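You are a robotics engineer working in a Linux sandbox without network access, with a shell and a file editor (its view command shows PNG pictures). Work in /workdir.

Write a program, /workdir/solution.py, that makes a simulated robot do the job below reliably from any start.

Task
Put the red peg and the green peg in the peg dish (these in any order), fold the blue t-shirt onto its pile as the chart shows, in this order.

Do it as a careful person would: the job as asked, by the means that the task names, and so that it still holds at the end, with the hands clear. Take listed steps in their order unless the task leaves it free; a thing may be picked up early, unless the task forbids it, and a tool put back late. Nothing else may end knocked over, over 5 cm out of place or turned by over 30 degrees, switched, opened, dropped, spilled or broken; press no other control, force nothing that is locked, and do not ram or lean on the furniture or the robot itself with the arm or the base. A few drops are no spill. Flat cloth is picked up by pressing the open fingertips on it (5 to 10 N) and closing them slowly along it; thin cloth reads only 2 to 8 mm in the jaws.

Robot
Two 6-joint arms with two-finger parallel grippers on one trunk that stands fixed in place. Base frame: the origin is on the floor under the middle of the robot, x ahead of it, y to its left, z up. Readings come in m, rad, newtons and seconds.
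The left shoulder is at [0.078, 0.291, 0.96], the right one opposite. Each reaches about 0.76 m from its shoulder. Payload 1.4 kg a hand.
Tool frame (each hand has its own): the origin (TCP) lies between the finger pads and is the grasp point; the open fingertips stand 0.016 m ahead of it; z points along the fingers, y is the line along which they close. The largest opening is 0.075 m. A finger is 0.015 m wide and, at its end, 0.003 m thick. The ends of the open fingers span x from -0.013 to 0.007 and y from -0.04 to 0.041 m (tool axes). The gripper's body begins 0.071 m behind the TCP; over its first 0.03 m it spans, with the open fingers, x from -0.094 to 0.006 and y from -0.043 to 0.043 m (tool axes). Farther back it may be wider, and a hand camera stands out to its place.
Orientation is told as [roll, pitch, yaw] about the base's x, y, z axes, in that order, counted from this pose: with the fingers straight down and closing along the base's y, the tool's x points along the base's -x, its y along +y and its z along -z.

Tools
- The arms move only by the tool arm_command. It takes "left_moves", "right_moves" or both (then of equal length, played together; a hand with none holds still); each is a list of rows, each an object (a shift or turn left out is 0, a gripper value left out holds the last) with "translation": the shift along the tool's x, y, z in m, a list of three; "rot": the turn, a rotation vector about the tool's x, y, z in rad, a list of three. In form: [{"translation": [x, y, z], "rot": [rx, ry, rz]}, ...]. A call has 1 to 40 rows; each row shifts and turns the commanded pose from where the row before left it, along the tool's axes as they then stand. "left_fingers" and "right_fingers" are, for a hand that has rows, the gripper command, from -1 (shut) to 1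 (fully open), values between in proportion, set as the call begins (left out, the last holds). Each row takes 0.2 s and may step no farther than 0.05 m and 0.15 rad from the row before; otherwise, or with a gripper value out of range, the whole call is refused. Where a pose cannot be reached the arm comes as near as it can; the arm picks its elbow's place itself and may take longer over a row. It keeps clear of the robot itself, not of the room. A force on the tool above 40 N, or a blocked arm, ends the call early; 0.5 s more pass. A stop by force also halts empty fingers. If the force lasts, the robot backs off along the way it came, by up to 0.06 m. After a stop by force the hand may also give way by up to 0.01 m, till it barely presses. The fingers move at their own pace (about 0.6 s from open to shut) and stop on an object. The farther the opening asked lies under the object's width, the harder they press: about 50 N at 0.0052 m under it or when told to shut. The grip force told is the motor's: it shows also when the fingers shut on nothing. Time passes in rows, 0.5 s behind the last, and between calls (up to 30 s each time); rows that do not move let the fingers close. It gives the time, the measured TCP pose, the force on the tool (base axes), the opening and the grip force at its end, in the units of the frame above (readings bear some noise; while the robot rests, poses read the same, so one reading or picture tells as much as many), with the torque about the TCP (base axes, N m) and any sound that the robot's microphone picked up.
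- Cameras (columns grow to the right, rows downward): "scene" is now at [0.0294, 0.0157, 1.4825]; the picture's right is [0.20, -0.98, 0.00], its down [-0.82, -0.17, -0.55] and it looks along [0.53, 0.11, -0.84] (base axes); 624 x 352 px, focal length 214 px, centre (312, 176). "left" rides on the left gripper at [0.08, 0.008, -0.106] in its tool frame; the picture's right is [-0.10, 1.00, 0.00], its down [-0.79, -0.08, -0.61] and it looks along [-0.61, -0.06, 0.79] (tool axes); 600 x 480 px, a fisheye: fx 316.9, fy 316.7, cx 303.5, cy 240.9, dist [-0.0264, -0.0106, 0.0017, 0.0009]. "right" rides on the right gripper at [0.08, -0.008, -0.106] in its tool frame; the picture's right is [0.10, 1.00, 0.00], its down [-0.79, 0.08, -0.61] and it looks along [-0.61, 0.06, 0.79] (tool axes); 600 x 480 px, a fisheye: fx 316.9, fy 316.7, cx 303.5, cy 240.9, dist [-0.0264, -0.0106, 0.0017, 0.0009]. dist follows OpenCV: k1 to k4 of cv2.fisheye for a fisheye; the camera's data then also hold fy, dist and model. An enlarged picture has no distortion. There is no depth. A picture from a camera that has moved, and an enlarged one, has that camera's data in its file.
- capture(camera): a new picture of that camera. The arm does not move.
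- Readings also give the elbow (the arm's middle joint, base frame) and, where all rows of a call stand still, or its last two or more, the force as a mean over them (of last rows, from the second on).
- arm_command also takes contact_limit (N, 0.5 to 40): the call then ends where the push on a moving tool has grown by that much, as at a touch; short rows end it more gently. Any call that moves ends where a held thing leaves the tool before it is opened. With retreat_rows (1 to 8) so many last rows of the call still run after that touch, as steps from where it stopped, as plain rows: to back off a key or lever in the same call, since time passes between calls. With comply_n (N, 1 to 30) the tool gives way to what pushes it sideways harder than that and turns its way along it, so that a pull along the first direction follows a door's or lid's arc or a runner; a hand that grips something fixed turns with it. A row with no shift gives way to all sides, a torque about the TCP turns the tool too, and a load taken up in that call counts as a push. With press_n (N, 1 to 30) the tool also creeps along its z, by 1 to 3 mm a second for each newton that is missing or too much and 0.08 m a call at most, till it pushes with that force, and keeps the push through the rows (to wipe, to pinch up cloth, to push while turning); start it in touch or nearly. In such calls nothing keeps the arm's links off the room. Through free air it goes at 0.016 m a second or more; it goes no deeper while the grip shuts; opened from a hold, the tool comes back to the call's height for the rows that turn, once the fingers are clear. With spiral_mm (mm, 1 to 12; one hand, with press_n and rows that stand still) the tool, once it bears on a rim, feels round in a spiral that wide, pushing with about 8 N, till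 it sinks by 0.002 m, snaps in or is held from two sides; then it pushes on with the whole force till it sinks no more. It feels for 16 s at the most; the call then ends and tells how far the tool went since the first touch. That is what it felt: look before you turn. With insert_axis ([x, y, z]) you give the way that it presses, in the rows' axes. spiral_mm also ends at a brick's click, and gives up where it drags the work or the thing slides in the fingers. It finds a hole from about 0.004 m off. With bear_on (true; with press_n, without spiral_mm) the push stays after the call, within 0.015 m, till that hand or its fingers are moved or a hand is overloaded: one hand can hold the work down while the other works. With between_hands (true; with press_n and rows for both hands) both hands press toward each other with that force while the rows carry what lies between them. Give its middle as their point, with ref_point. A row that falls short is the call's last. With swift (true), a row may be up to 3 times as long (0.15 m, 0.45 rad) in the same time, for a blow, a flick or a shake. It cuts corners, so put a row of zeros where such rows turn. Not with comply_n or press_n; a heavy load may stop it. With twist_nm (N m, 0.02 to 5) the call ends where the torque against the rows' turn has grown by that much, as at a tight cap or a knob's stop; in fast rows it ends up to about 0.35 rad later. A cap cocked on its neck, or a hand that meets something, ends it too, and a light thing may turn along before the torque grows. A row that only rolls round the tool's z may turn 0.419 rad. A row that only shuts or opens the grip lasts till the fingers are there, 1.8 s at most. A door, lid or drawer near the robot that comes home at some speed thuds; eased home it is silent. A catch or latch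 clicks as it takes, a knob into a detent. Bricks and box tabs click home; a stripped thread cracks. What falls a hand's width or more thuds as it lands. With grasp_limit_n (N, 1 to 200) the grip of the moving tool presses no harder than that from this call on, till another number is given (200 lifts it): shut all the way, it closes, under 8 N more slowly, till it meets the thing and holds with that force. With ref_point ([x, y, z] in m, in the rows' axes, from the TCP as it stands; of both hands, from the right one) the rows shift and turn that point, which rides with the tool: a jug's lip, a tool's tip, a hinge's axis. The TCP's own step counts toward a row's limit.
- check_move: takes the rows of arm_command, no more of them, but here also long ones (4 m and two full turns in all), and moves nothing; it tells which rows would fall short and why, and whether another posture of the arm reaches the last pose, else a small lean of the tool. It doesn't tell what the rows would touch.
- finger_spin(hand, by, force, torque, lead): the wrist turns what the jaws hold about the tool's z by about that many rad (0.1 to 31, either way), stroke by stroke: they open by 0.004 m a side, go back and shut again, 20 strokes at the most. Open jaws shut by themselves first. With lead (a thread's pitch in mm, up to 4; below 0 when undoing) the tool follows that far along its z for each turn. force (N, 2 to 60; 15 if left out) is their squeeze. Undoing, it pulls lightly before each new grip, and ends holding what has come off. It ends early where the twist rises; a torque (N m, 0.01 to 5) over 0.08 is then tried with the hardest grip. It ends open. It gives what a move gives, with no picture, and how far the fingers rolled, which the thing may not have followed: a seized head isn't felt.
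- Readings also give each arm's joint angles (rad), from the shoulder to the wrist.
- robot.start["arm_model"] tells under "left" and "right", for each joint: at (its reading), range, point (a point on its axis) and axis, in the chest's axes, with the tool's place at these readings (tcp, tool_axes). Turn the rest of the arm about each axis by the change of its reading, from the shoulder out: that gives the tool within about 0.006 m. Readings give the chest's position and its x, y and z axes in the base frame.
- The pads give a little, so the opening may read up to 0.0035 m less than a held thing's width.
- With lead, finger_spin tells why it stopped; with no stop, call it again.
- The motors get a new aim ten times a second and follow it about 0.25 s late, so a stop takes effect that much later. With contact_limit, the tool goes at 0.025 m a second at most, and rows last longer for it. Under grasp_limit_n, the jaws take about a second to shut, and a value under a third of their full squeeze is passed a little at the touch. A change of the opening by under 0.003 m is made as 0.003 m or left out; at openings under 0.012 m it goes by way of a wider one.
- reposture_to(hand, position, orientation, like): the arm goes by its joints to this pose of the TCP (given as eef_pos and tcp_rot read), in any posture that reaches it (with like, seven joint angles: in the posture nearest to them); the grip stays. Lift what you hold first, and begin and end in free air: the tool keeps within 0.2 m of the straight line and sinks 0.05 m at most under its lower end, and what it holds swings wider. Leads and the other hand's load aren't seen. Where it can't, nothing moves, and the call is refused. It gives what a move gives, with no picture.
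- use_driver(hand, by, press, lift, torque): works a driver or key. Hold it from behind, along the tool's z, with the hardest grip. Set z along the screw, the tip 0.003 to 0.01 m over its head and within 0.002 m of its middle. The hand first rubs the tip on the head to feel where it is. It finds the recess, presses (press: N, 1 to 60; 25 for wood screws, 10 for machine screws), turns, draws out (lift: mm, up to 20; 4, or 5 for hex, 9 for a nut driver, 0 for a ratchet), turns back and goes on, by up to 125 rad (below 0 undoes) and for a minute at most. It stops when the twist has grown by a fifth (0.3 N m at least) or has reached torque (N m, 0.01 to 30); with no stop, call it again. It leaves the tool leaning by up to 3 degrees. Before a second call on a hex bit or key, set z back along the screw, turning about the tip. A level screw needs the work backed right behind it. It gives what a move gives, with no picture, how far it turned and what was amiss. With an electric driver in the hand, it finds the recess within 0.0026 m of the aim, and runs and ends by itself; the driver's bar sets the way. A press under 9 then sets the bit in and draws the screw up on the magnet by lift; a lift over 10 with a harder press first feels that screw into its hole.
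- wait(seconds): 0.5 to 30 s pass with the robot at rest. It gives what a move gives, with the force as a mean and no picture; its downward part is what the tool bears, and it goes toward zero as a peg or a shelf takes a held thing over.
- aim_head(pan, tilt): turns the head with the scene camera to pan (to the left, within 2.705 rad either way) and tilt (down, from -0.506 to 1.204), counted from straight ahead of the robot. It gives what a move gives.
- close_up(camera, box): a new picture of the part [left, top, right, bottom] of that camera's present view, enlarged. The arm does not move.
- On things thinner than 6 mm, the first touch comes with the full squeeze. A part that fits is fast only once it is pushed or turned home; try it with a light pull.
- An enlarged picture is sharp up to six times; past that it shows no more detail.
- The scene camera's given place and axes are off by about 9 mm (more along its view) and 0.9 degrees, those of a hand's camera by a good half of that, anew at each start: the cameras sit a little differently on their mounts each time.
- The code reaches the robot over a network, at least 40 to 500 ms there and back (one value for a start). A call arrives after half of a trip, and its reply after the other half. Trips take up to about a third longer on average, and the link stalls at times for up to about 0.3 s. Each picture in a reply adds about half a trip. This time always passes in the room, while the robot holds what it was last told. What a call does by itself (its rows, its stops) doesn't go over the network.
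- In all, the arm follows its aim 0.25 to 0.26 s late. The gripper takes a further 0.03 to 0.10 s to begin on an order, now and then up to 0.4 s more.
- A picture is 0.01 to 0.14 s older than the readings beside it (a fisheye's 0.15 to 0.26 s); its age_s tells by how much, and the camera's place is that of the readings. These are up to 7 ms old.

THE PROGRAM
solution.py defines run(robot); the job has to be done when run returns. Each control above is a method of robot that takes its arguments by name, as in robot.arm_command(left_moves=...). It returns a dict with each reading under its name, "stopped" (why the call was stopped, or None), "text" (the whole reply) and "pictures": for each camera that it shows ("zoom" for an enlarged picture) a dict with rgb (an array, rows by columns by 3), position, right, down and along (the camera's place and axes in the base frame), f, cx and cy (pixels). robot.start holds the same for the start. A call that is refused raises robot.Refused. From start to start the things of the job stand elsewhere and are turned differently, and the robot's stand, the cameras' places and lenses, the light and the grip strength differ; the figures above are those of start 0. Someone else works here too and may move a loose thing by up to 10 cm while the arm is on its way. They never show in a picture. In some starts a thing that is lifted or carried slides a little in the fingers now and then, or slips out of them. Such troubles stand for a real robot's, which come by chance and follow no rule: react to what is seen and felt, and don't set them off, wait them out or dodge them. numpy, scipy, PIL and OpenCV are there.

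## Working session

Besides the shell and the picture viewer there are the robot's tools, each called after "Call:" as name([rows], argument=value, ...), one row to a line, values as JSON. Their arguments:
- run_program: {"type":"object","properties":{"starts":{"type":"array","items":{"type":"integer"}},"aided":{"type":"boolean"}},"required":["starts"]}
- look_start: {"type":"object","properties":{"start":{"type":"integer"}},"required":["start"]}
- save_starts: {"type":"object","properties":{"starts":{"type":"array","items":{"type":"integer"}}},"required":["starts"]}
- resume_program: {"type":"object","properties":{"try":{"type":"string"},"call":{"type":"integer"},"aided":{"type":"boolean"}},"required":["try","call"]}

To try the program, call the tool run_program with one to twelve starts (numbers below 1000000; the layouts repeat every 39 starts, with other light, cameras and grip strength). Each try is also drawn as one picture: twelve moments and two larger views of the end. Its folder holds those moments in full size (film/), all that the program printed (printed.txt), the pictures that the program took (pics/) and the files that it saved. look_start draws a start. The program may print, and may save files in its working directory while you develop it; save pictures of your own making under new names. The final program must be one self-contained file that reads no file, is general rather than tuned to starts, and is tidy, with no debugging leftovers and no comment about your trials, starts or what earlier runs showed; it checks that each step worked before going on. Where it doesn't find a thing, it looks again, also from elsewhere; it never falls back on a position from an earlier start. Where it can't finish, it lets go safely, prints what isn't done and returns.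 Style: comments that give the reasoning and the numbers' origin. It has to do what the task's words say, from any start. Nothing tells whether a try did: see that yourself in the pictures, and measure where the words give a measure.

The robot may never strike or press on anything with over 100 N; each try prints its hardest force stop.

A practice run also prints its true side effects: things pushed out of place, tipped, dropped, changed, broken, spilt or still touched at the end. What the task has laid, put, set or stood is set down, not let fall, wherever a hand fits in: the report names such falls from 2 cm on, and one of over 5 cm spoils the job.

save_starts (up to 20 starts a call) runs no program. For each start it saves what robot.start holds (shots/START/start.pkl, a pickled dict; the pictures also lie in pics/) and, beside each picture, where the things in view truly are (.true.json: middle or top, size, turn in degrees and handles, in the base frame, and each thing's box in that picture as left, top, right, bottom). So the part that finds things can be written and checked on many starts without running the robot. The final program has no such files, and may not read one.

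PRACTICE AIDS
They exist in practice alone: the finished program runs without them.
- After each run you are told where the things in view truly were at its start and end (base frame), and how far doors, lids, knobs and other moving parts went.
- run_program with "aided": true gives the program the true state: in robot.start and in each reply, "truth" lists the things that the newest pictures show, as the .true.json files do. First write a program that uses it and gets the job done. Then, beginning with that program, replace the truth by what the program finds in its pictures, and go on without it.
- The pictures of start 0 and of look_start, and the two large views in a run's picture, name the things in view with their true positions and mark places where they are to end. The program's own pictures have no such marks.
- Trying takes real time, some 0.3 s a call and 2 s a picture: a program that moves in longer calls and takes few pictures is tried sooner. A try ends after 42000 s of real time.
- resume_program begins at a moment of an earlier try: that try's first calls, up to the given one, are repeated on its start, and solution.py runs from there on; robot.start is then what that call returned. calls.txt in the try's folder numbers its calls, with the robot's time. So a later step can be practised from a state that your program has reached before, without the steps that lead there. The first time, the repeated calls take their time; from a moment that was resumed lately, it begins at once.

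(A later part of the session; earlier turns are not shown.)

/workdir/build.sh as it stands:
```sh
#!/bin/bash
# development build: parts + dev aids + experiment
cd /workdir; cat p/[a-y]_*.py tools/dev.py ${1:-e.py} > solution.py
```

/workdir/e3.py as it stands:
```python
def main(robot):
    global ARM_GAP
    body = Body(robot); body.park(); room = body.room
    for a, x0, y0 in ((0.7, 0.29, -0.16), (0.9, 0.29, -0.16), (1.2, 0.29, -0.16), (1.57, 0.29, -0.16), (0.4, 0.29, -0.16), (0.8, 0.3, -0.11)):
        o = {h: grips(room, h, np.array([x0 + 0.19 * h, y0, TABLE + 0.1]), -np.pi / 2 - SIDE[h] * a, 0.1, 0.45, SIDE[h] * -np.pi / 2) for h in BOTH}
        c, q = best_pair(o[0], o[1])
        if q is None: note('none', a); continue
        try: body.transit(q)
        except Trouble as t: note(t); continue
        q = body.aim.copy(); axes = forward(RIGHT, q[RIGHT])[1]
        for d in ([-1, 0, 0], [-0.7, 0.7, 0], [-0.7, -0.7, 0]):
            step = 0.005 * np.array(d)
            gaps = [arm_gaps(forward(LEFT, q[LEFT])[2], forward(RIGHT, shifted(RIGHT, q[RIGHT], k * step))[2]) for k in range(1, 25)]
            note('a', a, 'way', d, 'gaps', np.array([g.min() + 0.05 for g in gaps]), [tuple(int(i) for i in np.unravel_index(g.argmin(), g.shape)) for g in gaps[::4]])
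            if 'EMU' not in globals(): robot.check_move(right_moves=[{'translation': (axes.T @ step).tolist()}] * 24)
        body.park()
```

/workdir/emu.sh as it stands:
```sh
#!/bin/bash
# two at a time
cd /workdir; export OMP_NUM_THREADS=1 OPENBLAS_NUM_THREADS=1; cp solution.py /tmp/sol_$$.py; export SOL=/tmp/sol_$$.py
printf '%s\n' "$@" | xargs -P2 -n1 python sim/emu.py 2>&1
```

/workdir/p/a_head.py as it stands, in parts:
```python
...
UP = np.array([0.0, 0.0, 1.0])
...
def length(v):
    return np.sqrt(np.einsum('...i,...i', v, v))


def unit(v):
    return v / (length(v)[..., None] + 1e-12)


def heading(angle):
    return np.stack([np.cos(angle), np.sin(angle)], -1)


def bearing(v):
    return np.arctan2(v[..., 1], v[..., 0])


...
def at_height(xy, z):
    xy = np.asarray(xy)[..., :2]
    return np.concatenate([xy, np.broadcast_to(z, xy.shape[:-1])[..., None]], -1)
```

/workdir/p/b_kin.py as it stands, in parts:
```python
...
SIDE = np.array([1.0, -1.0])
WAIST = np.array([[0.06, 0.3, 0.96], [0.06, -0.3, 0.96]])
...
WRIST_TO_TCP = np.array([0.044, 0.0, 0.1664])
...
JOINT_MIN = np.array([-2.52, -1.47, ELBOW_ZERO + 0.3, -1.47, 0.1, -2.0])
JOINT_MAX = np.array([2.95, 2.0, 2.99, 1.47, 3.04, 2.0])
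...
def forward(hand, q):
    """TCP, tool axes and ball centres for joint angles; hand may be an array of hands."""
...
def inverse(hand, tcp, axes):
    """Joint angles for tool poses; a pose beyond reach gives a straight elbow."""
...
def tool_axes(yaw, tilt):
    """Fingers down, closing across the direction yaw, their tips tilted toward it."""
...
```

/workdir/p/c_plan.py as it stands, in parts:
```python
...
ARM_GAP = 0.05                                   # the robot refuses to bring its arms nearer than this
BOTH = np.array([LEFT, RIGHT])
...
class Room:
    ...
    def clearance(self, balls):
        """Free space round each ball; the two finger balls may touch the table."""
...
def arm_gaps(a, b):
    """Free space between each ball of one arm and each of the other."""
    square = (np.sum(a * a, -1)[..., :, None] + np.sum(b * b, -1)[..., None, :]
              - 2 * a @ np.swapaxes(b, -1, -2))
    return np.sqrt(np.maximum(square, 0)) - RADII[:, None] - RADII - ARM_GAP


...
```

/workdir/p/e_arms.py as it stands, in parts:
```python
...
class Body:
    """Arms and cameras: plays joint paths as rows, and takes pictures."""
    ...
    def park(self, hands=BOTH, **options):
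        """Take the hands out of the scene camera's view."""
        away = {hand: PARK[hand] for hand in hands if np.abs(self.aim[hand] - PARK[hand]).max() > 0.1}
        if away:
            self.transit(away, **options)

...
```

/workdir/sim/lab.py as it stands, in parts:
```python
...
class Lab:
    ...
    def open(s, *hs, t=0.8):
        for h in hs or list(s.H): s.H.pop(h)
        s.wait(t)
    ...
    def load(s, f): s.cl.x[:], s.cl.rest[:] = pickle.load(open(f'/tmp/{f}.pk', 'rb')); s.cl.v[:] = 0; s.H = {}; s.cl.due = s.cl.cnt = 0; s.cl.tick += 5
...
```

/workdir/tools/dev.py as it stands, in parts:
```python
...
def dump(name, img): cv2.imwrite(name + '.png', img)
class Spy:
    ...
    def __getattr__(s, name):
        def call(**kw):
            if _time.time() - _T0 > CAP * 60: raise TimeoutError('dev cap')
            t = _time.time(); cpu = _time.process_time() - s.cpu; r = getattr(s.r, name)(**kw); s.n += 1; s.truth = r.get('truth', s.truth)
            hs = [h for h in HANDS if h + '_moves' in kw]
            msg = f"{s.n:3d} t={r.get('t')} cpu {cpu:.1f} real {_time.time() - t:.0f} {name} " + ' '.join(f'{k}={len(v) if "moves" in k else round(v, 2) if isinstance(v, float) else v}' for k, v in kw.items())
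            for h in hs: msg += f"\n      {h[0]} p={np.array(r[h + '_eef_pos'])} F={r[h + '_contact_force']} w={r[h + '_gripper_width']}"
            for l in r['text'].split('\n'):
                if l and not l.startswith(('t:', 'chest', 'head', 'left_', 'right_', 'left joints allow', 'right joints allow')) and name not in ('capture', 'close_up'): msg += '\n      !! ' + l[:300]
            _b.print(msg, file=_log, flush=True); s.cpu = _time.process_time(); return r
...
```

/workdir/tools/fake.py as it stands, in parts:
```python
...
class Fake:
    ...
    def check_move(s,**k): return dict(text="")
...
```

```bash
cd /workdir && tail -20 runs/018_start19/log.txt | cut -c1-300; ls runs/018_start19
```

```text
      r p=[ 0.162 -0.474  1.04 ] F=[1.1, -1.8, 1.6] w=0.0751
   # lag mm [1. 5. 1.] [ 2. -6. -1.] mrad [  1. -13.  12.   9.  -9.   0.] [ -4. -11.   4.  18.  -9.   2.]
   # transit fault 0.0
  2 t=4.6 cpu 0.0 real 6 arm_command left_moves=11 right_moves=11 swift=True
      l p=[ 0.28  -0.157  0.858] F=[-2.7, 6.4, 0.0] w=0.0751
      r p=[ 0.48  -0.16   0.858] F=[-0.8, -0.1, 0.4] w=0.0751
   # lag mm [-5.  1.  3.] [1. 1. 3.] mrad [ -4.  17. -17.   1.  13.   7.] [ 3.  6.  3. -1.  7. -3.]
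   # a 0.7 way [-1, 0, 0] gaps [ 0.048  0.047  0.047  0.047  0.045  0.042  0.039  0.036  0.034  0.031  0.027  0.023  0.018  0.014  0.011  0.007  0.003 -0.001 -0.004 -0.007 -0.01  -0.012 -0.013 -0.013] [(17, 14), (4, 11), (4, 11), (4, 12), (3, 11), (3, 11)]
   # Traceback (most recent call last):
  File "solution.py", line 1329, in run
    try: main(Spy(robot))
         ~~~~^^^^^^^^^^^^
  File "solution.py", line 1361, in main
    if 'EMU' not in globals(): robot.check_move(right_moves=[{'translation': (axes.T @ step).tolist()}] * 24)
                               ~~~~~~~~~~~~~~~~^^^^^^^^^^^^^^^^^^^^^^^^^^^^^^^^^^^^^^^^^^^^^^^^^^^^^^^^^^^^^^
  File "solution.py", line 1316, in call
    for h in hs: msg += f"\n      {h[0]} p={np.array(r[h + '_eef_pos'])} F={r[h + '_contact_force']} w={r[h + '_gripper_width']}"
                                                     ~^^^^^^^^^^^^^^^^
KeyError: 'right_eef_pos'

calls.txt
film
film.png
log.txt
pics
printed.txt
solution.py
```

```bash
cd /workdir && sed -i "s/hs = \[h for h in HANDS if h + '_moves' in kw\]/hs = [h for h in HANDS if h + '_moves' in kw and h + '_eef_pos' in r]/; s/msg += '\\\\n      !! ' + l\[:300\]/msg += '\\\\n      !! ' + l[:600]/" tools/dev.py && grep -n "hs = \|!! " tools/dev.py | cut -c1-250; ./build.sh e3.py
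```

```text
14:            hs = [h for h in HANDS if h + '_moves' in kw and h + '_eef_pos' in r]
18:                if l and not l.startswith(('t:', 'chest', 'head', 'left_', 'right_', 'left joints allow', 'right joints allow')) and name not in ('capture', 'close_up'): msg += '\n      !! ' + l[:600]
```

Call:
run_program(starts=[19], aided=true)

```text
start 19: the program ran to its end; ended at 42 s after 32 calls; force stops 0; side effects: none; picture: runs/019_start19/film.png
truly, at the start (base frame, m): peg middle [0.386, 0.204, 0.748], turned 125.0 degrees; peg dish top [0.48, 0.33, 0.744], turned -90.0 degrees; peg middle [0.357, -0.207, 0.748], turned -14.0 degrees; blue t-shirt middle [0.456, 0.001, 0.766], its own corners (two of the hem, then the upper outer ends) [[0.471, -0.011, 0.741], [0.458, 0.055, 0.741], [0.45, 0.096, 0.745], [0.494, -0.09, 0.741]], the middle of its top edge [0.495, 0.11, 0.741], 24% lying open; folded blue t-shirt middle [0.475, -0.41, 0.771], turned -120.0 degrees; folded blue t-shirt middle [0.479, -0.418, 0.75], turned -122.0 degrees; peg dish middle [0.48, 0.33, 0.755], turned -90.0 degrees
truly, at the end (base frame, m): peg middle [0.386, 0.204, 0.748], turned 125.0 degrees; peg dish top [0.48, 0.33, 0.744], turned -90.0 degrees; peg middle [0.357, -0.207, 0.748], turned -14.0 degrees; blue t-shirt middle [0.456, 0.001, 0.766], its own corners (two of the hem, then the upper outer ends) [[0.471, -0.011, 0.741], [0.458, 0.055, 0.741], [0.45, 0.096, 0.745], [0.494, -0.09, 0.741]], the middle of its top edge [0.495, 0.11, 0.741], 24% lying open; folded blue t-shirt middle [0.475, -0.41, 0.771], turned -120.0 degrees; folded blue t-shirt middle [0.479, -0.418, 0.75], turned -122.0 degrees; peg dish middle [0.48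, 0.33, 0.755], turned -90.0 degrees
```

```bash
cd /workdir && grep -v "lag mm\|fault" runs/019_start19/log.txt | cut -c1-420 | head -90
```

```text
   # mount 0 [ 3.251 -3.455  0.692]
   # mount 1 [10.468 -1.086 -2.449]
  1 t=1.7 cpu 0.0 real 10 arm_command left_moves=5 right_moves=5 swift=True
      l p=[0.161 0.474 1.041] F=[0.8, 0.3, 0.7] w=0.0751
      r p=[ 0.162 -0.475  1.04 ] F=[1.0, -1.6, 0.9] w=0.0751
  2 t=4.7 cpu 0.0 real 15 arm_command left_moves=11 right_moves=11 swift=True
      l p=[ 0.28  -0.156  0.857] F=[-2.5, 6.0, 0.4] w=0.0751
      r p=[ 0.48  -0.16   0.859] F=[-6.5, -2.1, -0.6] w=0.0751
   # a 0.7 way [-1, 0, 0] gaps [ 0.048  0.047  0.047  0.047  0.045  0.042  0.039  0.036  0.034  0.031  0.027  0.022  0.018  0.014  0.011  0.007  0.003 -0.001 -0.004 -0.007 -0.01  -0.012 -0.013 -0.013] [(17, 14), (4, 11), (4, 11), (4, 12), (3, 11), (3, 11)]
  3 t=None cpu 0.0 real 1 check_move right_moves=24
      !! every row is in reach
   # a 0.7 way [-0.7, 0.7, 0] gaps [ 0.046  0.044  0.042  0.04   0.038  0.034  0.03   0.025  0.02   0.016  0.011  0.007  0.002 -0.002 -0.006 -0.01  -0.013 -0.016 -0.018 -0.019 -0.019 -0.018 -0.018 -0.021] [(17, 14), (17, 14), (4, 11), (4, 11), (4, 11), (4, 11)]
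  4 t=None cpu 0.0 real 1 check_move right_moves=24
      !! every row is in reach
   # a 0.7 way [-0.7, -0.7, 0] gaps [0.05  0.051 0.053 0.055 0.056 0.058 0.06  0.062 0.059 0.056 0.053 0.051 0.049 0.046 0.045 0.043 0.042 0.04  0.04  0.039 0.039 0.039 0.039 0.04 ] [(17, 14), (17, 14), (4, 8), (4, 8), (4, 8), (4, 8)]
  5 t=None cpu 0.0 real 2 check_move right_moves=24
      !! every row is in reach
  6 t=8.1 cpu 0.0 real 9 arm_command left_moves=10 right_moves=10 swift=True
      l p=[0.16  0.477 1.042] F=[2.6, 1.5, 1.9] w=0.0751
      r p=[ 0.161 -0.473  1.04 ] F=[1.8, -0.9, 2.3] w=0.0751
  7 t=11.1 cpu 0.0 real 8 arm_command left_moves=11 right_moves=11 swift=True
      l p=[ 0.28 -0.16  0.86] F=[-1.4, 1.9, 0.5] w=0.0751
      r p=[ 0.474 -0.161  0.857] F=[-4.3, -2.0, -0.6] w=0.0751
   # a 0.9 way [-1, 0, 0] gaps [ 0.057  0.057  0.057  0.058  0.056  0.054  0.049  0.045  0.04   0.036  0.031  0.027  0.022  0.018  0.013  0.009  0.005  0.001 -0.002 -0.006 -0.008 -0.011 -0.014 -0.018] [(17, 14), (17, 15), (4, 8), (4, 8), (4, 8), (4, 8)]
  8 t=None cpu 0.0 real 2 check_move right_moves=24
      !! right hand would fall short: row 20, 21, 22, 23, 24 (row 20: the arm would meet the other arm; short by 0.005 m and 0.0 rad; no clear posture reaches the last pose from here; it does with the tool turned by [-0.209, 0.157, 0.0] rad about the base axes)
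   # a 0.9 way [-0.7, 0.7, 0] gaps [ 0.055  0.053  0.051  0.049  0.048  0.046  0.044  0.04   0.035  0.031  0.026  0.022  0.017  0.013  0.009  0.004  0.001 -0.003 -0.006 -0.009 -0.011 -0.013 -0.013 -0.013] [(17, 14), (17, 14), (4, 11), (4, 11), (4, 11), (4, 11)]
  9 t=None cpu 0.0 real 1 check_move right_moves=24
      !! every row is in reach
   # a 0.9 way [-0.7, -0.7, 0] gaps [0.058 0.06  0.063 0.065 0.065 0.062 0.059 0.056 0.053 0.05  0.048 0.045 0.043 0.041 0.04  0.038 0.037 0.037 0.036 0.036 0.035 0.033 0.032 0.031] [(17, 14), (4, 8), (4, 8), (4, 8), (4, 8), (4, 6)]
 10 t=None cpu 0.0 real 1 check_move right_moves=24
      !! every row is in reach
 11 t=14.7 cpu 0.0 real 8 arm_command left_moves=10 right_moves=10 swift=True
      l p=[0.16  0.474 1.04 ] F=[1.8, 1.4, 2.0] w=0.0751
      r p=[ 0.161 -0.47   1.042] F=[0.1, 0.5, -1.2] w=0.0751
 12 t=17.7 cpu 0.0 real 11 arm_command left_moves=11 right_moves=11 swift=True
      l p=[ 0.281 -0.157  0.857] F=[-1.9, 3.6, 0.2] w=0.0751
      r p=[ 0.476 -0.165  0.857] F=[-6.1, -0.4, -0.3] w=0.0751
   # a 1.2 way [-1, 0, 0] gaps [ 0.066  0.065  0.063  0.061  0.059  0.054  0.05   0.045  0.04   0.036  0.031  0.026  0.022  0.017  0.013  0.009  0.005  0.001 -0.003 -0.006 -0.009 -0.012 -0.015 -0.019] [(17, 15), (4, 8), (4, 8), (4, 8), (4, 8), (4, 8)]
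 13 t=None cpu 0.0 real 1 check_move right_moves=24
      !! right hand would fall short: row 18, 19, 20, 21, 22, 23, 24 (row 18: the arm would meet the other arm; short by 0.006 m and 0.0 rad; no clear posture reaches the last pose from here; it does with the tool turned by [-0.105, 0.227, 0.052] rad about the base axes)
   # a 1.2 way [-0.7, 0.7, 0] gaps [0.065 0.062 0.059 0.056 0.053 0.049 0.046 0.044 0.041 0.038 0.035 0.032 0.029 0.027 0.024 0.022 0.019 0.017 0.014 0.012 0.01  0.008 0.004 0.001] [(17, 14), (17, 15), (17, 15), (17, 15), (17, 15), (17, 15)]
 14 t=None cpu 0.0 real 1 check_move right_moves=24
      !! every row is in reach
   # a 1.2 way [-0.7, -0.7, 0] gaps [0.068 0.069 0.07  0.069 0.066 0.063 0.06  0.057 0.054 0.052 0.049 0.047 0.045 0.044 0.042 0.039 0.036 0.034 0.031 0.029 0.028 0.026 0.024 0.021] [(17, 14), (4, 8), (4, 8), (4, 8), (4, 6), (4, 6)]
 15 t=None cpu 0.0 real 1 check_move right_moves=24
      !! every row is in reach
 16 t=21.2 cpu 0.0 real 9 arm_command left_moves=10 right_moves=10 swift=True
      l p=[0.157 0.471 1.041] F=[0.8, -0.3, 0.1] w=0.0751
      r p=[ 0.163 -0.469  1.042] F=[0.7, -0.8, 0.4] w=0.0751
 17 t=24.2 cpu 0.0 real 10 arm_command left_moves=11 right_moves=11 swift=True
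      l p=[ 0.283 -0.156  0.856] F=[-2.5, 3.5, 0.3] w=0.0751
      r p=[ 0.48  -0.164  0.856] F=[-5.8, -0.9, 0.0] w=0.0751
   # a 1.57 way [-1, 0, 0] gaps [ 0.062  0.06   0.058  0.057  0.055  0.054  0.053  0.052  0.049  0.044  0.039  0.034  0.029  0.024  0.019  0.014  0.01   0.005  0.    -0.005 -0.009 -0.014 -0.018 -0.022] [(17, 15), (17, 15), (6, 6), (6, 6), (6, 6), (6, 6)]
 18 t=None cpu 0.0 real 2 check_move right_moves=24
      !! right hand would fall short: row 18, 19, 20, 21, 22, 23, 24 (row 18: the arm would meet the other arm; short by 0.006 m and 0.0 rad; no clear posture reaches the last pose from here; it does with the tool turned by [-0.192, 0.175, 0.052] rad about the base axes)
   # a 1.57 way [-0.7, 0.7, 0] gaps [ 0.06   0.057  0.054  0.051  0.047  0.044  0.041  0.038  0.035  0.032  0.029  0.027  0.024  0.021  0.019  0.016  0.014  0.011  0.009  0.007  0.005  0.002 -0.002 -0.006] [(17, 14), (17, 15), (17, 15), (17, 15), (17, 15), (17, 15)]
 19 t=None cpu 0.0 real 1 check_move right_moves=24
      !! every row is in reach
   # a 1.57 way [-0.7, -0.7, 0] gaps [0.064 0.065 0.066 0.067 0.068 0.069 0.069 0.066 0.063 0.059 0.055 0.051 0.048 0.044 0.041 0.038 0.035 0.031 0.027 0.023 0.019 0.015 0.012 0.009] [(17, 14), (17, 15), (4, 6), (6, 4), (6, 4), (4, 4)]
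 20 t=None cpu 0.0 real 1 check_move right_moves=24
      !! every row is in reach
 21 t=27.8 cpu 0.0 real 12 arm_command left_moves=11 right_moves=11 swift=True
      l p=[0.161 0.473 1.04 ] F=[1.4, 1.7, 2.0] w=0.0751
      r p=[ 0.163 -0.471  1.041] F=[1.6, -1.2, 1.4] w=0.0751
 22 t=31.0 cpu 0.0 real 10 arm_command left_moves=12 right_moves=12 swift=True
      l p=[ 0.284 -0.156  0.856] F=[-1.7, 5.8, -1.5] w=0.0751
      r p=[ 0.485 -0.172  0.861] F=[-2.2, -0.2, -0.5] w=0.0751
      !! right hand out of reach, approached as far as the arm can: row 12 (row 12: the arm would meet the other arm; short by 0.015 m and 0.105 rad)
 23 t=31.9 cpu 0.0 real 3 reposture_to hand=right position=[0.4852, -0.1716, 0.8606] orientation=[0.068, -0.107, 0.333]
   # a 0.4 way [-1, 0, 0] gaps [ 0.024  0.023  0.023  0.023  0.018  0.013  0.008  0.003 -0.002 -0.007 -0.012 -0.017 -0.022 -0.027 -0.032 -0.036 -0.036 -0.032 -0.027 -0.022 -0.02  -0.021 -0.021 -0.023] [(17, 14), (3, 11), (3, 11), (3, 11), (3, 11), (5, 11)]
 24 t=None cpu 0.0 real 1 check_move right_moves=24
      !! every row is in reach
   # a 0.4 way [-0.7, 0.7, 0] gaps [ 0.022  0.02   0.018  0.015  0.013  0.011  0.008  0.003 -0.002 -0.007 -0.012 -0.017 -0.022 -0.027 -0.031 -0.035 -0.035 -0.032 -0.027 -0.023 -0.02  -0.021 -0.021 -0.02 ] [(17, 14), (17, 14), (4, 11), (4, 11), (4, 11), (6, 11)]
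 25 t=None cpu 0.0 real 1 check_move right_moves=24
      !! every row is in reach
   # a 0.4 way [-0.7, -0.7, 0] gaps [0.026 0.027 0.028 0.03  0.028 0.026 0.025 0.023 0.022 0.021 0.021 0.021 0.022 0.022 0.024 0.025 0.027 0.029 0.032 0.035 0.038 0.041 0.04  0.038] [(17, 14), (3, 11), (3, 11), (3, 11), (3, 11), (3, 11)]
 26 t=None cpu 0.0 real 1 check_move right_moves=24
      !! every row is in reach
 27 t=35.6 cpu 0.0 real 6 arm_command left_moves=11 right_moves=11 swift=True
      l p=[0.165 0.474 1.036] F=[2.5, 2.1, 1.5] w=0.0751
      r p=[ 0.162 -0.473  1.041] F=[1.3, -0.6, 2.1] w=0.0751
 28 t=38.4 cpu 0.0 real 6 arm_command left_moves=10 right_moves=10 swift=True
      l p=[ 0.294 -0.11   0.854] F=[0.2, -0.7, -0.7] w=0.0751
      r p=[ 0.485 -0.112  0.857] F=[-6.4, -3.3, -0.2] w=0.0751
   # a 0.8 way [-1, 0, 0] gaps [ 0.066  0.063  0.06   0.056  0.053  0.048  0.044  0.039  0.035  0.031  0.027  0.023  0.019  0.016  0.013  0.008  0.004  0.001 -0.003 -0.006 -0.009 -0.011 -0.013 -0.017] [(4, 11), (4, 12), (4, 12), (4, 12), (4, 8), (4, 8)]
 29 t=None cpu 0.0 real 1 check_move right_moves=24
      !! right hand would fall short: row 20, 21, 22, 23, 24 (row 20: the arm would meet the other arm; short by 0.005 m and 0.0 rad; no clear posture reaches the last pose from here; it does with the tool turned by [-0.192, 0.175, 0.0] rad about the base axes)
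   # a 0.8 way [-0.7, 0.7, 0] gaps [ 0.065  0.06   0.056  0.051  0.046  0.041  0.037  0.032  0.027  0.023  0.018  0.014  0.01   0.006  0.002 -0.002 -0.006 -0.009 -0.011 -0.013 -0.014 -0.014 -0.014 -0.018] [(17, 14), (4, 11), (4, 11), (4, 11), (4, 11), (4, 11)]
 30 t=None cpu 0.0 real 1 check_move right_moves=24
```

```bash
cd /workdir && grep -c "meet the other" runs/*/log.txt runs/*/printed.txt 2>/dev/null | grep -v ":0"; cat tools/coll.py | head -40; for f in $(grep -l "meet the other" runs/01[0-7]*/log.txt runs/00*/log.txt); do echo $f; grep -B4 "meet the other" $f | cut -c1-220 | head -12; done | head -70
```

```text
runs/006_start8/log.txt:3
runs/007_start32/log.txt:1
runs/007_start4/log.txt:5
runs/007_start5/log.txt:2
runs/009_start1/log.txt:32
runs/009_start10/log.txt:6
runs/009_start15/log.txt:27
runs/009_start7/log.txt:49
runs/009_start9/log.txt:25
runs/012_start15/log.txt:3
runs/012_start5/log.txt:1
runs/015_start19/log.txt:8
runs/019_start19/log.txt:5
import pickle,glob,sys,re,numpy as np
sys.path.insert(0,'src'); from kin import *
np.set_printoptions(precision=3,suppress=True,linewidth=200)
TOOL=np.array([[0,0,0,.014],[-.008,0,-.025,.025],[-.025,0,-.05,.035]]+[[x,y,-.085,.022] for x in(-.078,-.044,-.01) for y in(-.028,.028)]+[[-.044,0,-.125,.034],[-.044,0,-.166,.038],[.08,0,-.106,.016],[.05,0,-.115,.01],[.02,0,-.125,.01]])
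def balls(h,p,R):
    q=ik(h,p,R); s=SIDE[h]; a=-s*q[0]; u=np.array([np.cos(a),np.sin(a),0]); d=lambda t:np.sin(t)*u+[0,0,np.cos(t)]
    sh=np.array([.06,.3*s,.96])+L0*u; el=sh+L1*d(q[1]); wp=el+L2*d(q[1]+q[2]-BEND)
    return np.r_[np.c_[p+TOOL[:,:3]@R.T,TOOL[:,3]],[[*(el+(wp-el)*k),.04] for k in np.linspace(0,1,6)]]
def gap(A,B): D=np.linalg.norm(A[:,None,:3]-B[None,:,:3],axis=2)-A[:,3:]-B[:,3]; return D.min(),np.unravel_index(D.argmin(),D.shape)
def body(A,zl=0.87):
    lo,hi=np.array([-.3,-.41,zl]),np.array([.157,.41,.893]); D=np.linalg.norm(A[:,:3]-np.clip(A[:,:3],lo,hi),axis=1)-A[:,3]; return D.min(),D.argmin()
ok1=[];ok2=[];b1=[];b2=[]
for f in glob.glob('runs/009*/Q.pkl'):
    for goal,cmd,t in pickle.load(open(f,'rb')):
        if 'short' not in t:
            B={h:balls(h,*g[-1]) for h,g in goal.items()}
            for h in B: ok1.append((*body(B[h]),B[h][body(B[h])[1]]))
            if len(B)==2: ok2.append(gap(*B.values())[0])
            continue
        L=t.split('\n'); m=[re.match(r"(\w+) hand would fall short: row 2 \(row 2: the arm would meet the (\w+).*?short by ([\d.]+) m and ([\d.]+)",l) for l in L]
        if not all(m) or any(float(k[4])>0.05 for k in m): continue
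        P={h:g[-1] for h,g in goal.items()}
        for k in m:
            g=goal[k[1]]; d=g[0][0]-g[1][0]; P[k[1]]=(g[1][0]+d/np.linalg.norm(d)*float(k[3]),g[1][1])
        if any(ik(h,*P[h]) is None for h in P): continue
        B={h:balls(h,*P[h]) for h in P}
        if m[0][2]=='robot': A=B[m[0][1]]; b1.append((*body(A),A[body(A)[1]],P[m[0][1]][0]))
        elif len(B)==2: b2.append(gap(*B.values()))
print('ok body',[(round(a[0],3),int(a[1])) for a in sorted(ok1,key=lambda a:a[0])[:12]],len(ok1))
print('ok arms',np.sort(ok2)[:15],len(ok2))
for a in sorted(b1,key=lambda a:a[0])[::2]: print('body',round(a[0],3),a[1],a[2],a[3])
print([(round(float(a[0]),3),*map(int,a[1])) for a in sorted(b2)])
runs/012_start15/log.txt
   # pinch 0 [0.42  0.052] closing 12.8571 tilt 0.0
   # press fault 0.0003
 88 t=129.6 cpu 0.1 real 37 arm_command left_moves=6
      l p=[0.407 0.019 0.795] F=[1.1, -0.5, 1.5] w=0.0403
      !! left hand out of reach, approached as far as the arm can: row 1 (row 1: the arm would meet the other arm; short by 0.006 m and 0.0 rad)
--
   # SLIP the cloth is not in the fingers
   # lead fault 0.0016
 93 t=135.4 cpu 0.0 real 27 arm_command right_moves=6 swift=True
      r p=[ 0.309 -0.208  0.821] F=[-2.0, -1.6, 0.7] w=0.0034
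      !! right hand out of reach, approached as far as the arm can: row 1 (row 1: the arm would meet the other arm; short by 0.045 m and 0.14 rad)
--
runs/012_start5/log.txt
   # lead fault 0.0026
 72 t=108.5 cpu 0.1 real 71 arm_command left_moves=11 right_moves=11 swift=True
      l p=[0.279 0.125 0.83 ] F=[-1.0, -0.7, 0.4] w=0.0032
      r p=[ 0.28  -0.142  0.793] F=[-2.3, -0.5, 0.5] w=0.0029
      !! left hand out of reach, approached as far as the arm can: row 10 (row 10: the arm would meet the other arm; short by 0.004 m and 0.017 rad)
runs/015_start19/log.txt
   # lead fault 0.0023
 20 t=192.5 cpu 0.1 real 23 arm_command left_moves=7 right_moves=7
      l p=[0.255 0.135 0.799] F=[3.1, -1.3, -2.2] w=0.0037
      r p=[ 0.301 -0.079  0.843] F=[-3.8, -2.8, 0.8] w=0.0026
      !! right hand out of reach, approached as far as the arm can: row 3 (row 3: the arm would meet the other arm; short by 0.007 m and 0.017 rad)
--
   # press fault 0.0182
 22 t=194.4 cpu 0.0 real 14 arm_command left_moves=8 right_moves=8
      l p=[0.254 0.136 0.798] F=[-1.0, 0.7, 0.2] w=0.0037
      r p=[ 0.302 -0.079  0.841] F=[1.4, 1.4, -0.8] w=0.0026
      !! left hand out of reach, approached as far as the arm can: row 1 (row 1: the arm would meet the other arm; short by 0.005 m and 0.07 rad)
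      !! right hand out of reach, approached as far as the arm can: row 1 (row 1: the arm would meet the other arm; short by 0.02 m and 0.035 rad)
runs/006_start8/log.txt
pinch right [0.355 0.06 ] [ 0.4462 -0.895 ]
t=33.0 rows 10 real 7.0 {'swift': True} -0.19999999999999996
   left p=[0.3178 0.1466 0.8638] err=[-28.8  62.    7.2] rerr=[ 0.4  0.7 24.4] F=[1.4, -0.3, 0.0] T=[0.04, 0.03, 0.07] w=0.03 gf=0.1
   right p=[ 0.3341 -0.041   0.8613] err=[-24.8 -89.5   4.7] rerr=[ -4.4   1.  -11.4] F=[-3.8, -4.0, -0.8] T=[-0.01, -0.04, -0.02] w=0.0305 gf=0.1
   !! left hand out of reach, approached as far as the arm can: row 9 (row 9: the arm would meet the other arm; short by 0.021 m and 0.14 rad)
   !! right hand out of reach, approached as far as the arm can: row 9 (row 9: the arm would meet the other arm; short by 0.03 m and 0.07 rad)
--
   shirt {'centre': [0.397, 0.101, 0.756], 'corners': [[0.287, 0.225, 0.76], [0.275, -0.019, 0.745], [0.398, -0.018, 0.752], [0.563, 0.179, 0.748]], 'top_z': 0.8, 'own_corners': [[0.334, 0.088, 0.742], [0.347, 0.053, 0.7
t=39.2 rows 20 real 15.8  None
   left p=[0.3167 0.1428 0.7585] err=[-183.3  -77.2 -491.5] rerr=[ 62.3  51.7 -66.9] F=[1.1, 0.2, -1.7] T=[0.03, -0.06, 0.03] w=0.0 gf=45.2
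   right p=[ 0.323  -0.0497  0.7644] err=[-177.   -69.7 -485.6] rerr=[-22.4  76.1   0.8] F=[0.7, 0.5, -2.0] T=[0.01, -0.05, -0.01] w=0.0 gf=41.1
   !! left hand out of reach, approached as far as the arm can: row 1 (row 1: the arm would meet the other arm; short by 0.011 m and 0.0 rad)
runs/007_start32/log.txt
   !! stops so far: 1
   !! stopped in row 5 (left hand): the arm was blocked (forearm on the robot's body); the commanded pose is now the measured one
t=40.6 rows 14 real 78.2  None
   left p=[0.2979 0.0257 0.8505] err=[-84.1  10.9 115.6] rerr=[-4.8 -0.2 10.8] F=[-4.5, 2.7, 0.2] T=[-0.06, -0.15, 0.0] w=0.0298 gf=0.0
   !! left hand out of reach, approached as far as the arm can: row 9 (row 9: the arm would meet the other arm; short by 0.03 m and 0.052 rad)
runs/007_start4/log.txt
area 0.027916
pinch right [ 0.482 -0.038] [-0.9513  0.3082] [ 0.     -0.15    1.2575]
t=23.7 rows 7 real 26.6 {'swift': True} 0.06666666666666665
   right p=[ 0.3867 -0.1513  0.8742] err=[ -83.1 -114.7   47.3] rerr=[  0.1  -0.6 -33. ] F=[-4.6, -2.2, -0.6] T=[-0.03, -0.04, -0.04] w=0.04 gf=0.1
   !! right hand out of reach, approached as far as the arm can: row 6 (row 6: the arm would meet the other arm; short by 0.07 m and 0.279 rad)
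--
pinch right [ 0.482 -0.038] [-0.8824  0.4706] [ 0.     -0.15    1.0808]
t=54.7 rows 7 real 5.0 {'swift': True} -0.19999999999999996
   left p=[0.2993 0.0516 1.2257] err=[-117.4   48.3  398.8] rerr=[-17.4 -69.7   7.2] F=[1.7, 0.1, -0.1] T=[0.01, 0.04, -0.05] w=0.0299 gf=0.0
   right p=[ 0.4137 -0.058   1.3262] err=[-56.6 -23.5 499.3] rerr=[ -6.5 -82.5 -26.1] F=[-1.5, -2.7, -3.7] T=[0.0, -0.05, -0.03] w=0.0299 gf=0.1
   !! left hand out of reach, approached as far as the arm can: row 4 (row 4: the arm would meet the other arm; short by 0.062 m and 0.209 rad)
   !! right hand out of reach, approached as far as the arm can: row 4 (row 4: the arm would meet the other arm; short by 0.055 m and 0.192 rad)
runs/007_start5/log.txt
area 0.059519999999999997
pinch left [ 0.37  -0.091] [-0.4894  0.872 ] [-0.     -0.15    0.5114]
t=46.1 rows 7 real 43.4 {'swift': True} -0.19999999999999996
   left p=[ 0.3491 -0.0441  0.8436] err=[-12.9  37.6  16.7] rerr=[-0.6 -0.8  0.9] F=[-3.7, 5.0, -0.9] T=[-0.05, -0.04, -0.03] w=0.0302 gf=0.0
   !! left hand out of reach, approached as far as the arm can: row 7 (row 7: the arm would meet the other arm; short by 0.048 m and 0.017 rad)
```

```bash
cd /workdir && python tools/coll.py 2>&1 | tail -1; python tools/coll.py 2>&1 | grep "ok arms"; ls runs/009*/Q.pkl; grep -h -A3 "^ 20 t=\|^ 22 t=" runs/015_start19/calls.txt | cut -c1-300 | head; head -c 600 runs/015_start19/calls.txt
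```

```text
[(-0.022, 3, 3), (-0.022, 3, 4), (-0.02, 11, 2), (-0.018, 4, 11), (-0.015, 5, 3), (-0.014, 11, 8), (-0.011, 5, 4), (-0.01, 11, 2), (-0.009, 19, 17), (-0.009, 11, 10), (-0.008, 17, 19), (-0.006, 11, 4), (-0.005, 7, 8), (-0.003, 10, 4), (-0.002, 19, 16), (-0.0, 12, 12), (-0.0, 11, 12), (0.001, 10, 4), (0.002, 10, 3), (0.002, 9, 4), (0.003, 4, 4), (0.004, 11, 2), (0.004, 10, 3), (0.005, 3, 11), (0.006, 4, 6), (0.006, 4, 8), (0.006, 11, 2), (0.006, 4, 2), (0.009, 19, 19), (0.009, 11, 3), (0.01, 7, 3), (0.012, 7, 4), (0.012, 7, 11), (0.012, 13, 3), (0.014, 3, 3), (0.014, 3, 4), (0.015, 11, 3), (0.015, 19, 19), (0.016, 6, 6), (0.017, 7, 3), (0.018, 10, 19), (0.018, 10, 11), (0.018, 4, 12), (0.018, 14, 19), (0.019, 2, 11), (0.02, 11, 3), (0.02, 3, 8), (0.02, 7, 4), (0.02, 12, 3), (0.02, 4, 4), (0.021, 3, 4), (0.021, 3, 4), (0.021, 19, 19), (0.022, 12, 4), (0.023, 17, 19), (0.023, 11, 4), (0.024, 10, 4), (0.024, 7, 3), (0.024, 7, 3), (0.025, 7, 3), (0.026, 19, 19), (0.026, 5, 8), (0.028, 11, 4), (0.029, 3, 6), (0.029, 4, 8), (0.029, 7, 3), (0.03, 5, 3), (0.032, 19, 19), (0.034, 10, 4), (0.035, 11, 4), (0.038, 7, 3), (0.04, 10, 10), (0.041, 5, 4), (0.043, 11, 3), (0.044, 10, 3), (0.046, 4, 10), (0.055, 3, 10), (0.055, 4, 11), (0.058, 11, 10), (0.059, 11, 4), (0.065, 3, 10), (0.065, 3, 19), (0.067, 3, 10)]
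ok arms [-0.041 -0.033 -0.028 -0.025 -0.025 -0.024 -0.023 -0.023 -0.022 -0.021 -0.017 -0.016 -0.015 -0.015 -0.015] 277
runs/009_start1/Q.pkl
runs/009_start10/Q.pkl
runs/009_start14/Q.pkl
runs/009_start15/Q.pkl
runs/009_start7/Q.pkl
runs/009_start9/Q.pkl
1 1.7 s arm_command
2 3.2 s aim_head
3 3.4 s capture
4 6.1 s arm_command
5 6.3 s capture
6 8.3 s arm_command
7 10.8 s arm_command
8 11.9 s arm_command
9 14.4 s arm_command
10 14.7 s capture
11 16.6 s arm_command
12 18.1 s arm_command
13 19.3 s arm_command
14 21.2 s arm_command
15 21.5 s capture
16 24.0 s arm_command
17 24.2 s capture
18 26.0 s arm_command
19 28.5 s arm_command
20 29.6 s arm_command
21 31.4 s arm_command
22 32.9 s arm_command
23 34.1 s arm_command
24 35.2 s arm_command
25 37.4 s arm_command
26 37.6 s capture
27 40.6 s arm_command
28 40.8 s capture
29 42.7 s arm_command
30 45.3 
```

```bash
cd /workdir && cat > e3.py <<'E'
def main(robot):
    body = Body(robot); body.park(); room = body.room; rg = np.random.default_rng(START); data = []
    now = [forward(h, body.aim[h])[:2] for h in BOTH]
    def rnd(h, p):
        a = Rotation.from_rotvec(at_height(rg.normal(size=2) * 0.25, 0.0)).as_matrix() @ tool_axes(bearing(p[:2] - WAIST[h, :2]) + rg.uniform(-1.9, 1.9), 0.1)
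        return a
    def fine(h, P, a):
        q = inverse(h, P, np.broadcast_to(a, (len(P), 3, 3)))
        return q, np.all((q > JOINT_MIN) & (q < JOINT_MAX), -1) & (room.clearance(forward(h, q)[2]).min(-1) > 0.01)
    while len(data) < 110:
        m = int(rg.integers(2)); f = 1 - m; z = rg.uniform(0.8, 1.1)
        pf = np.array([rg.uniform(0.27, 0.55), SIDE[f] * rg.uniform(-0.15, 0.2), z]); af = rnd(f, pf)
        end = pf + rg.normal(size=3) * [0.07, 0.03, 0.03]; d = at_height(heading(SIDE[m] * np.pi / 2 + rg.uniform(-0.9, 0.9)), 0.0)
        P = end + d * np.linspace(0.36, 0.06, 39)[:, None]; am = rnd(m, P[20])
        qf, okf = fine(f, pf[None], af); qm, okm = fine(m, P, am)
        if not (okf.all() and okm.all()): continue
        gaps = np.array([arm_gaps(forward(f, qf[0])[2], forward(m, q)[2]).min() + ARM_GAP for q in qm])
        if gaps[0] < 0.07 or gaps.min() > -0.01: continue
        first = lambda h, p, a: {'translation': (now[h][1].T @ (p - now[h][0])).tolist(), 'rot': Rotation.from_matrix(now[h][1].T @ a).as_rotvec().tolist()}
        rows = {f: [first(f, pf, af)] + [{}] * 38, m: [first(m, P[0], am)] + [{'translation': (am.T @ (P[1] - P[0])).tolist()}] * 38}
        try: t = robot.check_move(left_moves=rows[0], right_moves=rows[1])['text'] if 'EMU' not in globals() else ''
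        except robot.Refused as e: t = 'REFUSED ' + str(e)
        data.append((f, qf[0], qm, t)); _pk.dump(data, open('G.pkl', 'wb'))
E
sed -i 's/\[{}\] \* 38/[{"translation": [0, 0, 0]}] * 38/' e3.py; ./build.sh e3.py; ./emu.sh 19; tail -3 /tmp/emu/19/log.txt | cut -c1-200
```

```text
19 t=3 awake 0 calls 3 real 2 [] pegs [149, 552] 
      l p=[0.163 0.474 1.041] F=[-1.0, 0.6, 0.6] w=0.075
      r p=[ 0.163 -0.473  1.04 ] F=[-1.0, 0.8, -1.3] w=0.075
   # lag mm [4. 5. 0.] [ 3. -5. -0.] mrad [-10. -12.   9.  16. -12. -11.] [ -8. -10.   5.  15.  -7.   6.]
```

Call:
run_program(starts=[19,20,21], aided=true)

```text
start 19: the program ran to its end; ended at 29 s after 111 calls; force stops 0; side effects: none; picture: runs/020_start19/film.png
truly, at the start (base frame, m): peg middle [0.386, 0.204, 0.748], turned 125.0 degrees; peg dish top [0.48, 0.33, 0.744], turned -90.0 degrees; peg middle [0.357, -0.207, 0.748], turned -14.0 degrees; blue t-shirt middle [0.456, 0.001, 0.766], its own corners (two of the hem, then the upper outer ends) [[0.471, -0.011, 0.741], [0.458, 0.055, 0.741], [0.45, 0.096, 0.745], [0.494, -0.09, 0.741]], the middle of its top edge [0.495, 0.11, 0.741], 24% lying open; folded blue t-shirt middle [0.475, -0.41, 0.771], turned -120.0 degrees; folded blue t-shirt middle [0.479, -0.418, 0.75], turned -122.0 degrees; peg dish middle [0.48, 0.33, 0.755], turned -90.0 degrees
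truly, at the end (base frame, m): peg middle [0.386, 0.204, 0.748], turned 125.0 degrees; peg dish top [0.48, 0.33, 0.744], turned -90.0 degrees; peg middle [0.357, -0.207, 0.748], turned -14.0 degrees; blue t-shirt middle [0.456, 0.001, 0.766], its own corners (two of the hem, then the upper outer ends) [[0.471, -0.011, 0.741], [0.458, 0.055, 0.741], [0.45, 0.096, 0.745], [0.494, -0.09, 0.741]], the middle of its top edge [0.495, 0.11, 0.741], 24% lying open; folded blue t-shirt middle [0.475, -0.41, 0.771], turned -120.0 degrees; folded blue t-shirt middle [0.479, -0.418, 0.75], turned -122.0 degrees

start 20: the program ran to its end; ended at 27 s after 111 calls; force stops 0; side effects: none; picture: runs/020_start20/film.png
truly, at the start (base frame, m): peg middle [0.34, 0.169, 0.748], turned 128.0 degrees; peg dish top [0.357, 0.332, 0.744], turned 127.0 degrees; peg middle [0.367, -0.409, 0.748], turned -99.0 degrees; blue t-shirt middle [0.457, -0.08, 0.766], its own corners (two of the hem, then the upper outer ends) [[0.473, -0.091, 0.741], [0.453, -0.027, 0.741], [0.44, 0.013, 0.745], [0.505, -0.167, 0.741]], the middle of its top edge [0.483, 0.032, 0.741], 24% lying open; peg dish middle [0.357, 0.332, 0.755], turned 127.0 degrees
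truly, at the end (base frame, m): peg middle [0.34, 0.169, 0.748], turned 128.0 degrees; peg dish top [0.357, 0.332, 0.744], turned 127.0 degrees; peg middle [0.367, -0.409, 0.748], turned -99.0 degrees; blue t-shirt middle [0.457, -0.08, 0.766], its own corners (two of the hem, then the upper outer ends) [[0.473, -0.091, 0.741], [0.453, -0.027, 0.741], [0.44, 0.013, 0.745], [0.505, -0.167, 0.741]], the middle of its top edge [0.483, 0.032, 0.741], 24% lying open; peg dish middle [0.357, 0.332, 0.755], turned 127.0 degrees

start 21: the program ran to its end; ended at 11 s after 111 calls; force stops 0; side effects: none; picture: runs/020_start21/film.png
truly, at the start (base frame, m): peg middle [0.413, 0.565, 0.748], turned -106.0 degrees; peg dish top [0.34, 0.39, 0.744], turned -169.0 degrees; peg middle [0.237, -0.082, 0.748], turned 1.0 degrees; blue t-shirt middle [0.365, 0.131, 0.766], its own corners (two of the hem, then the upper outer ends) [[0.383, 0.125, 0.741], [0.347, 0.181, 0.741], [0.323, 0.216, 0.745], [0.434, 0.061, 0.741]], the middle of its top edge [0.359, 0.246, 0.741], 24% lying open; folded blue t-shirt middle [0.464, -0.096, 0.771], turned -92.0 degrees; peg dish middle [0.34, 0.39, 0.755], turned -169.0 degrees; folded blue t-shirt middle [0.474, -0.107, 0.75], turned -95.0 degrees
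truly, at the end (base frame, m): peg middle [0.413, 0.565, 0.748], turned -106.0 degrees; peg dish top [0.34, 0.39, 0.744], turned -169.0 degrees; peg middle [0.237, -0.082, 0.748], turned 1.0 degrees; blue t-shirt middle [0.365, 0.131, 0.766], its own corners (two of the hem, then the upper outer ends) [[0.383, 0.125, 0.741], [0.347, 0.181, 0.741], [0.323, 0.216, 0.745], [0.434, 0.061, 0.741]], the middle of its top edge [0.359, 0.246, 0.741], 24% lying open; peg dish middle [0.34, 0.39, 0.755], turned -169.0 degrees
```

```bash
cd /workdir && cat > tools/gapfit.py <<'E'
import sys,glob,pickle,re; sys.path.insert(0,'tools'); import prog, numpy as np
G={}; prog.use(G,'d'); globals().update(G)
np.set_printoptions(precision=3,suppress=True,linewidth=200)
hit=[];ok=[];other=0
for fn in glob.glob('runs/020*/G.pkl'):
    for f,qf,qm,t in pickle.load(open(fn,'rb')):
        m=re.findall(r"\(row (\d+): ([^;]*);",t)
        def pair(k): q=[None,None]; q[f]=qf; q[1-f]=qm[k]; return np.array(q)
        if not m:
            if 'every row' in t: ok+=[pair(k) for k in range(39)]
            else: print(t[:200])
            continue
        r,why=min((int(a),b) for a,b in m)
        if r==1: other+=1; continue
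        ok+=[pair(k) for k in range(r-1)]
        if 'other arm' in why: hit.append(pair(r-1))
        else: other+=1
hit=np.array(hit); ok=np.array(ok); print(len(hit),len(ok),other)
pickle.dump((hit,ok),open('/tmp/gaps.pkl','wb'))
def gaps(Q): return arm_gaps(forward(0,Q[:,0])[2],forward(1,Q[:,1])[2])+ARM_GAP
g=gaps(hit); v=g.min((1,2)); print(np.percentile(v,[0,10,25,50,75,90,97,100]))
print([(round(float(v[k]),3),*map(int,np.unravel_index(g[k].argmin(),g[k].shape))) for k in np.argsort(-v)[:60]])
E
python tools/gapfit.py
```

```text
227 7545 74
[-0.032 -0.022 -0.011  0.003  0.019  0.036  0.049  0.066]
[(0.066, 7, 8), (0.066, 3, 4), (0.066, 10, 8), (0.06, 3, 10), (0.053, 3, 4), (0.051, 7, 10), (0.051, 10, 3), (0.049, 17, 17), (0.047, 17, 17), (0.046, 3, 11), (0.045, 4, 10), (0.044, 7, 3), (0.044, 3, 4), (0.042, 4, 10), (0.041, 7, 4), (0.04, 4, 11), (0.039, 3, 4), (0.038, 4, 10), (0.037, 4, 4), (0.037, 11, 8), (0.036, 7, 8), (0.036, 3, 8), (0.036, 7, 8), (0.036, 2, 3), (0.034, 10, 4), (0.033, 4, 12), (0.033, 5, 4), (0.032, 17, 17), (0.032, 7, 3), (0.031, 10, 3), (0.031, 10, 17), (0.031, 3, 8), (0.03, 3, 11), (0.03, 7, 8), (0.029, 3, 8), (0.029, 4, 10), (0.027, 4, 10), (0.027, 10, 4), (0.026, 3, 12), (0.026, 3, 8), (0.026, 3, 10), (0.024, 4, 8), (0.023, 7, 3), (0.023, 7, 4), (0.023, 1, 6), (0.023, 8, 4), (0.023, 5, 4), (0.022, 3, 6), (0.022, 7, 3), (0.022, 4, 4), (0.022, 11, 12), (0.021, 10, 4), (0.021, 3, 4), (0.021, 7, 4), (0.02, 7, 4), (0.019, 10, 4), (0.019, 11, 11), (0.019, 2, 11), (0.019, 11, 10), (0.018, 3, 9)]
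```

```bash
cd /workdir && cat > tools/gapfit2.py <<'E'
import sys,pickle; sys.path.insert(0,'tools'); import prog, numpy as np
from scipy.optimize import least_squares
G={}; prog.use(G,'d'); globals().update(G)
np.set_printoptions(precision=3,suppress=True,linewidth=200)
hit,ok=pickle.load(open('/tmp/gaps.pkl','rb'))
def frames(h,q):
    tcp,axes,balls=forward(h,q); e,w=balls[:,13],balls[:,17]
    fz=unit(w-e); out=at_height(heading(-SIDE[h]*q[:,0]),0.); y=np.cross(UP,out)
    lz=unit(tcp-axes@WRIST_TO_TCP-w)
    ny=np.cross(axes[...,2],np.cross(y,lz))
    return [(tcp,axes),(w,np.stack([np.cross(y,lz),y,lz],-1)),(w,np.stack([np.cross(y,fz),y,fz],-1)),(tcp-axes@WRIST_TO_TCP,np.stack([np.cross(y,lz),ny,axes[...,2]],-1))]
old=lambda Q:(arm_gaps(forward(0,Q[:,0])[2],forward(1,Q[:,1])[2])+ARM_GAP).min((1,2))
ok=ok[old(ok)<0.08]; ok=ok[np.random.default_rng(0).permutation(len(ok))[:1500]]
Q=np.r_[hit,ok]; F=[frames(h,Q[:,h]) for h in BOTH]; n=len(hit)
def gap(P,fr):
    B=[np.stack([F[h][f][0]+F[h][f][1]@p[:3] for p,f in zip(P,fr)],1) for h in BOTH]
    return (length(B[0][:,:,None]-B[1][:,None])-P[:,3,None]-P[:,3]).min((1,2))
def fit(P0,fr):
    def res(x):
        g=gap(x.reshape(-1,4),fr); return np.r_[g[:n]+0.003,np.minimum(g[n:],0)*0.5,0.02*(x-P0.ravel())]
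    r=least_squares(res,P0.ravel(),max_nfev=25,loss='soft_l1',f_scale=0.01); return r.x.reshape(-1,4),r.cost
P=np.array([[0,0,-0.01,.02],[-0.04,0,-0.08,.05],[-0.044,0,-0.16,.04],[0,0,0,.04],[0,0,-0.08,.04],[0,0,-0.16,.04]]); fr=[0,0,0,1,2,2]
P,c=fit(P,fr); rg=np.random.default_rng(1)
for it in range(5):
    best=None
    for t in range(5):
        f=int(rg.choice([0,0,0,1,3])); p=np.r_[rg.normal(size=3)*0.04+([-0.044,0,-0.11] if f==0 else 0),0.025]
        r=fit(np.vstack([P,p]),fr+[f])
        if best is None or r[1]<best[1]: best=(*r,f)
    P,c=best[:2]; fr=fr+[best[2]]; g=gap(P,fr)
    print(c,np.percentile(g[:n],[0,5,25,50,75,95,100]),'ok',np.percentile(g[n:],[0,1,5]),flush=True)
print(np.c_[fr,P])
E
time OMP_NUM_THREADS=1 python tools/gapfit2.py
```

```text
0.012443587801137026 [-0.033 -0.017 -0.009 -0.003  0.005  0.029  0.088] ok [-0.021 -0.007  0.001]
0.007907155171467827 [-0.035 -0.015 -0.008 -0.003  0.003  0.017  0.037] ok [-0.029 -0.007 -0.001]
0.00669501178336517 [-0.033 -0.014 -0.008 -0.003  0.002  0.014  0.032] ok [-0.027 -0.007 -0.001]
0.006417639881575545 [-0.033 -0.014 -0.007 -0.003  0.002  0.013  0.033] ok [-0.026 -0.007 -0.001]
0.005955755552447775 [-0.033 -0.014 -0.007 -0.002  0.002  0.013  0.033] ok [-0.026 -0.008 -0.001]
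[[ 0.    -0.03   0.079  0.006  0.014]
 [ 0.    -0.074 -0.018 -0.038  0.014]
 [ 0.    -0.046 -0.002 -0.17   0.066]
 [ 1.     0.01   0.011  0.024  0.008]
 [ 2.     0.029 -0.001 -0.02   0.068]
 [ 2.     0.001 -0.013 -0.163  0.053]
 [ 0.     0.108 -0.014 -0.079  0.009]
 [ 0.     0.054  0.137 -0.234 -0.047]
 [ 0.    -0.052 -0.052 -0.082  0.012]
 [ 0.    -0.025 -0.006 -0.08   0.014]
 [ 0.    -0.069  0.048 -0.097  0.009]]
real	1m1.519s
user	1m1.367s
sys	0m0.116s
```

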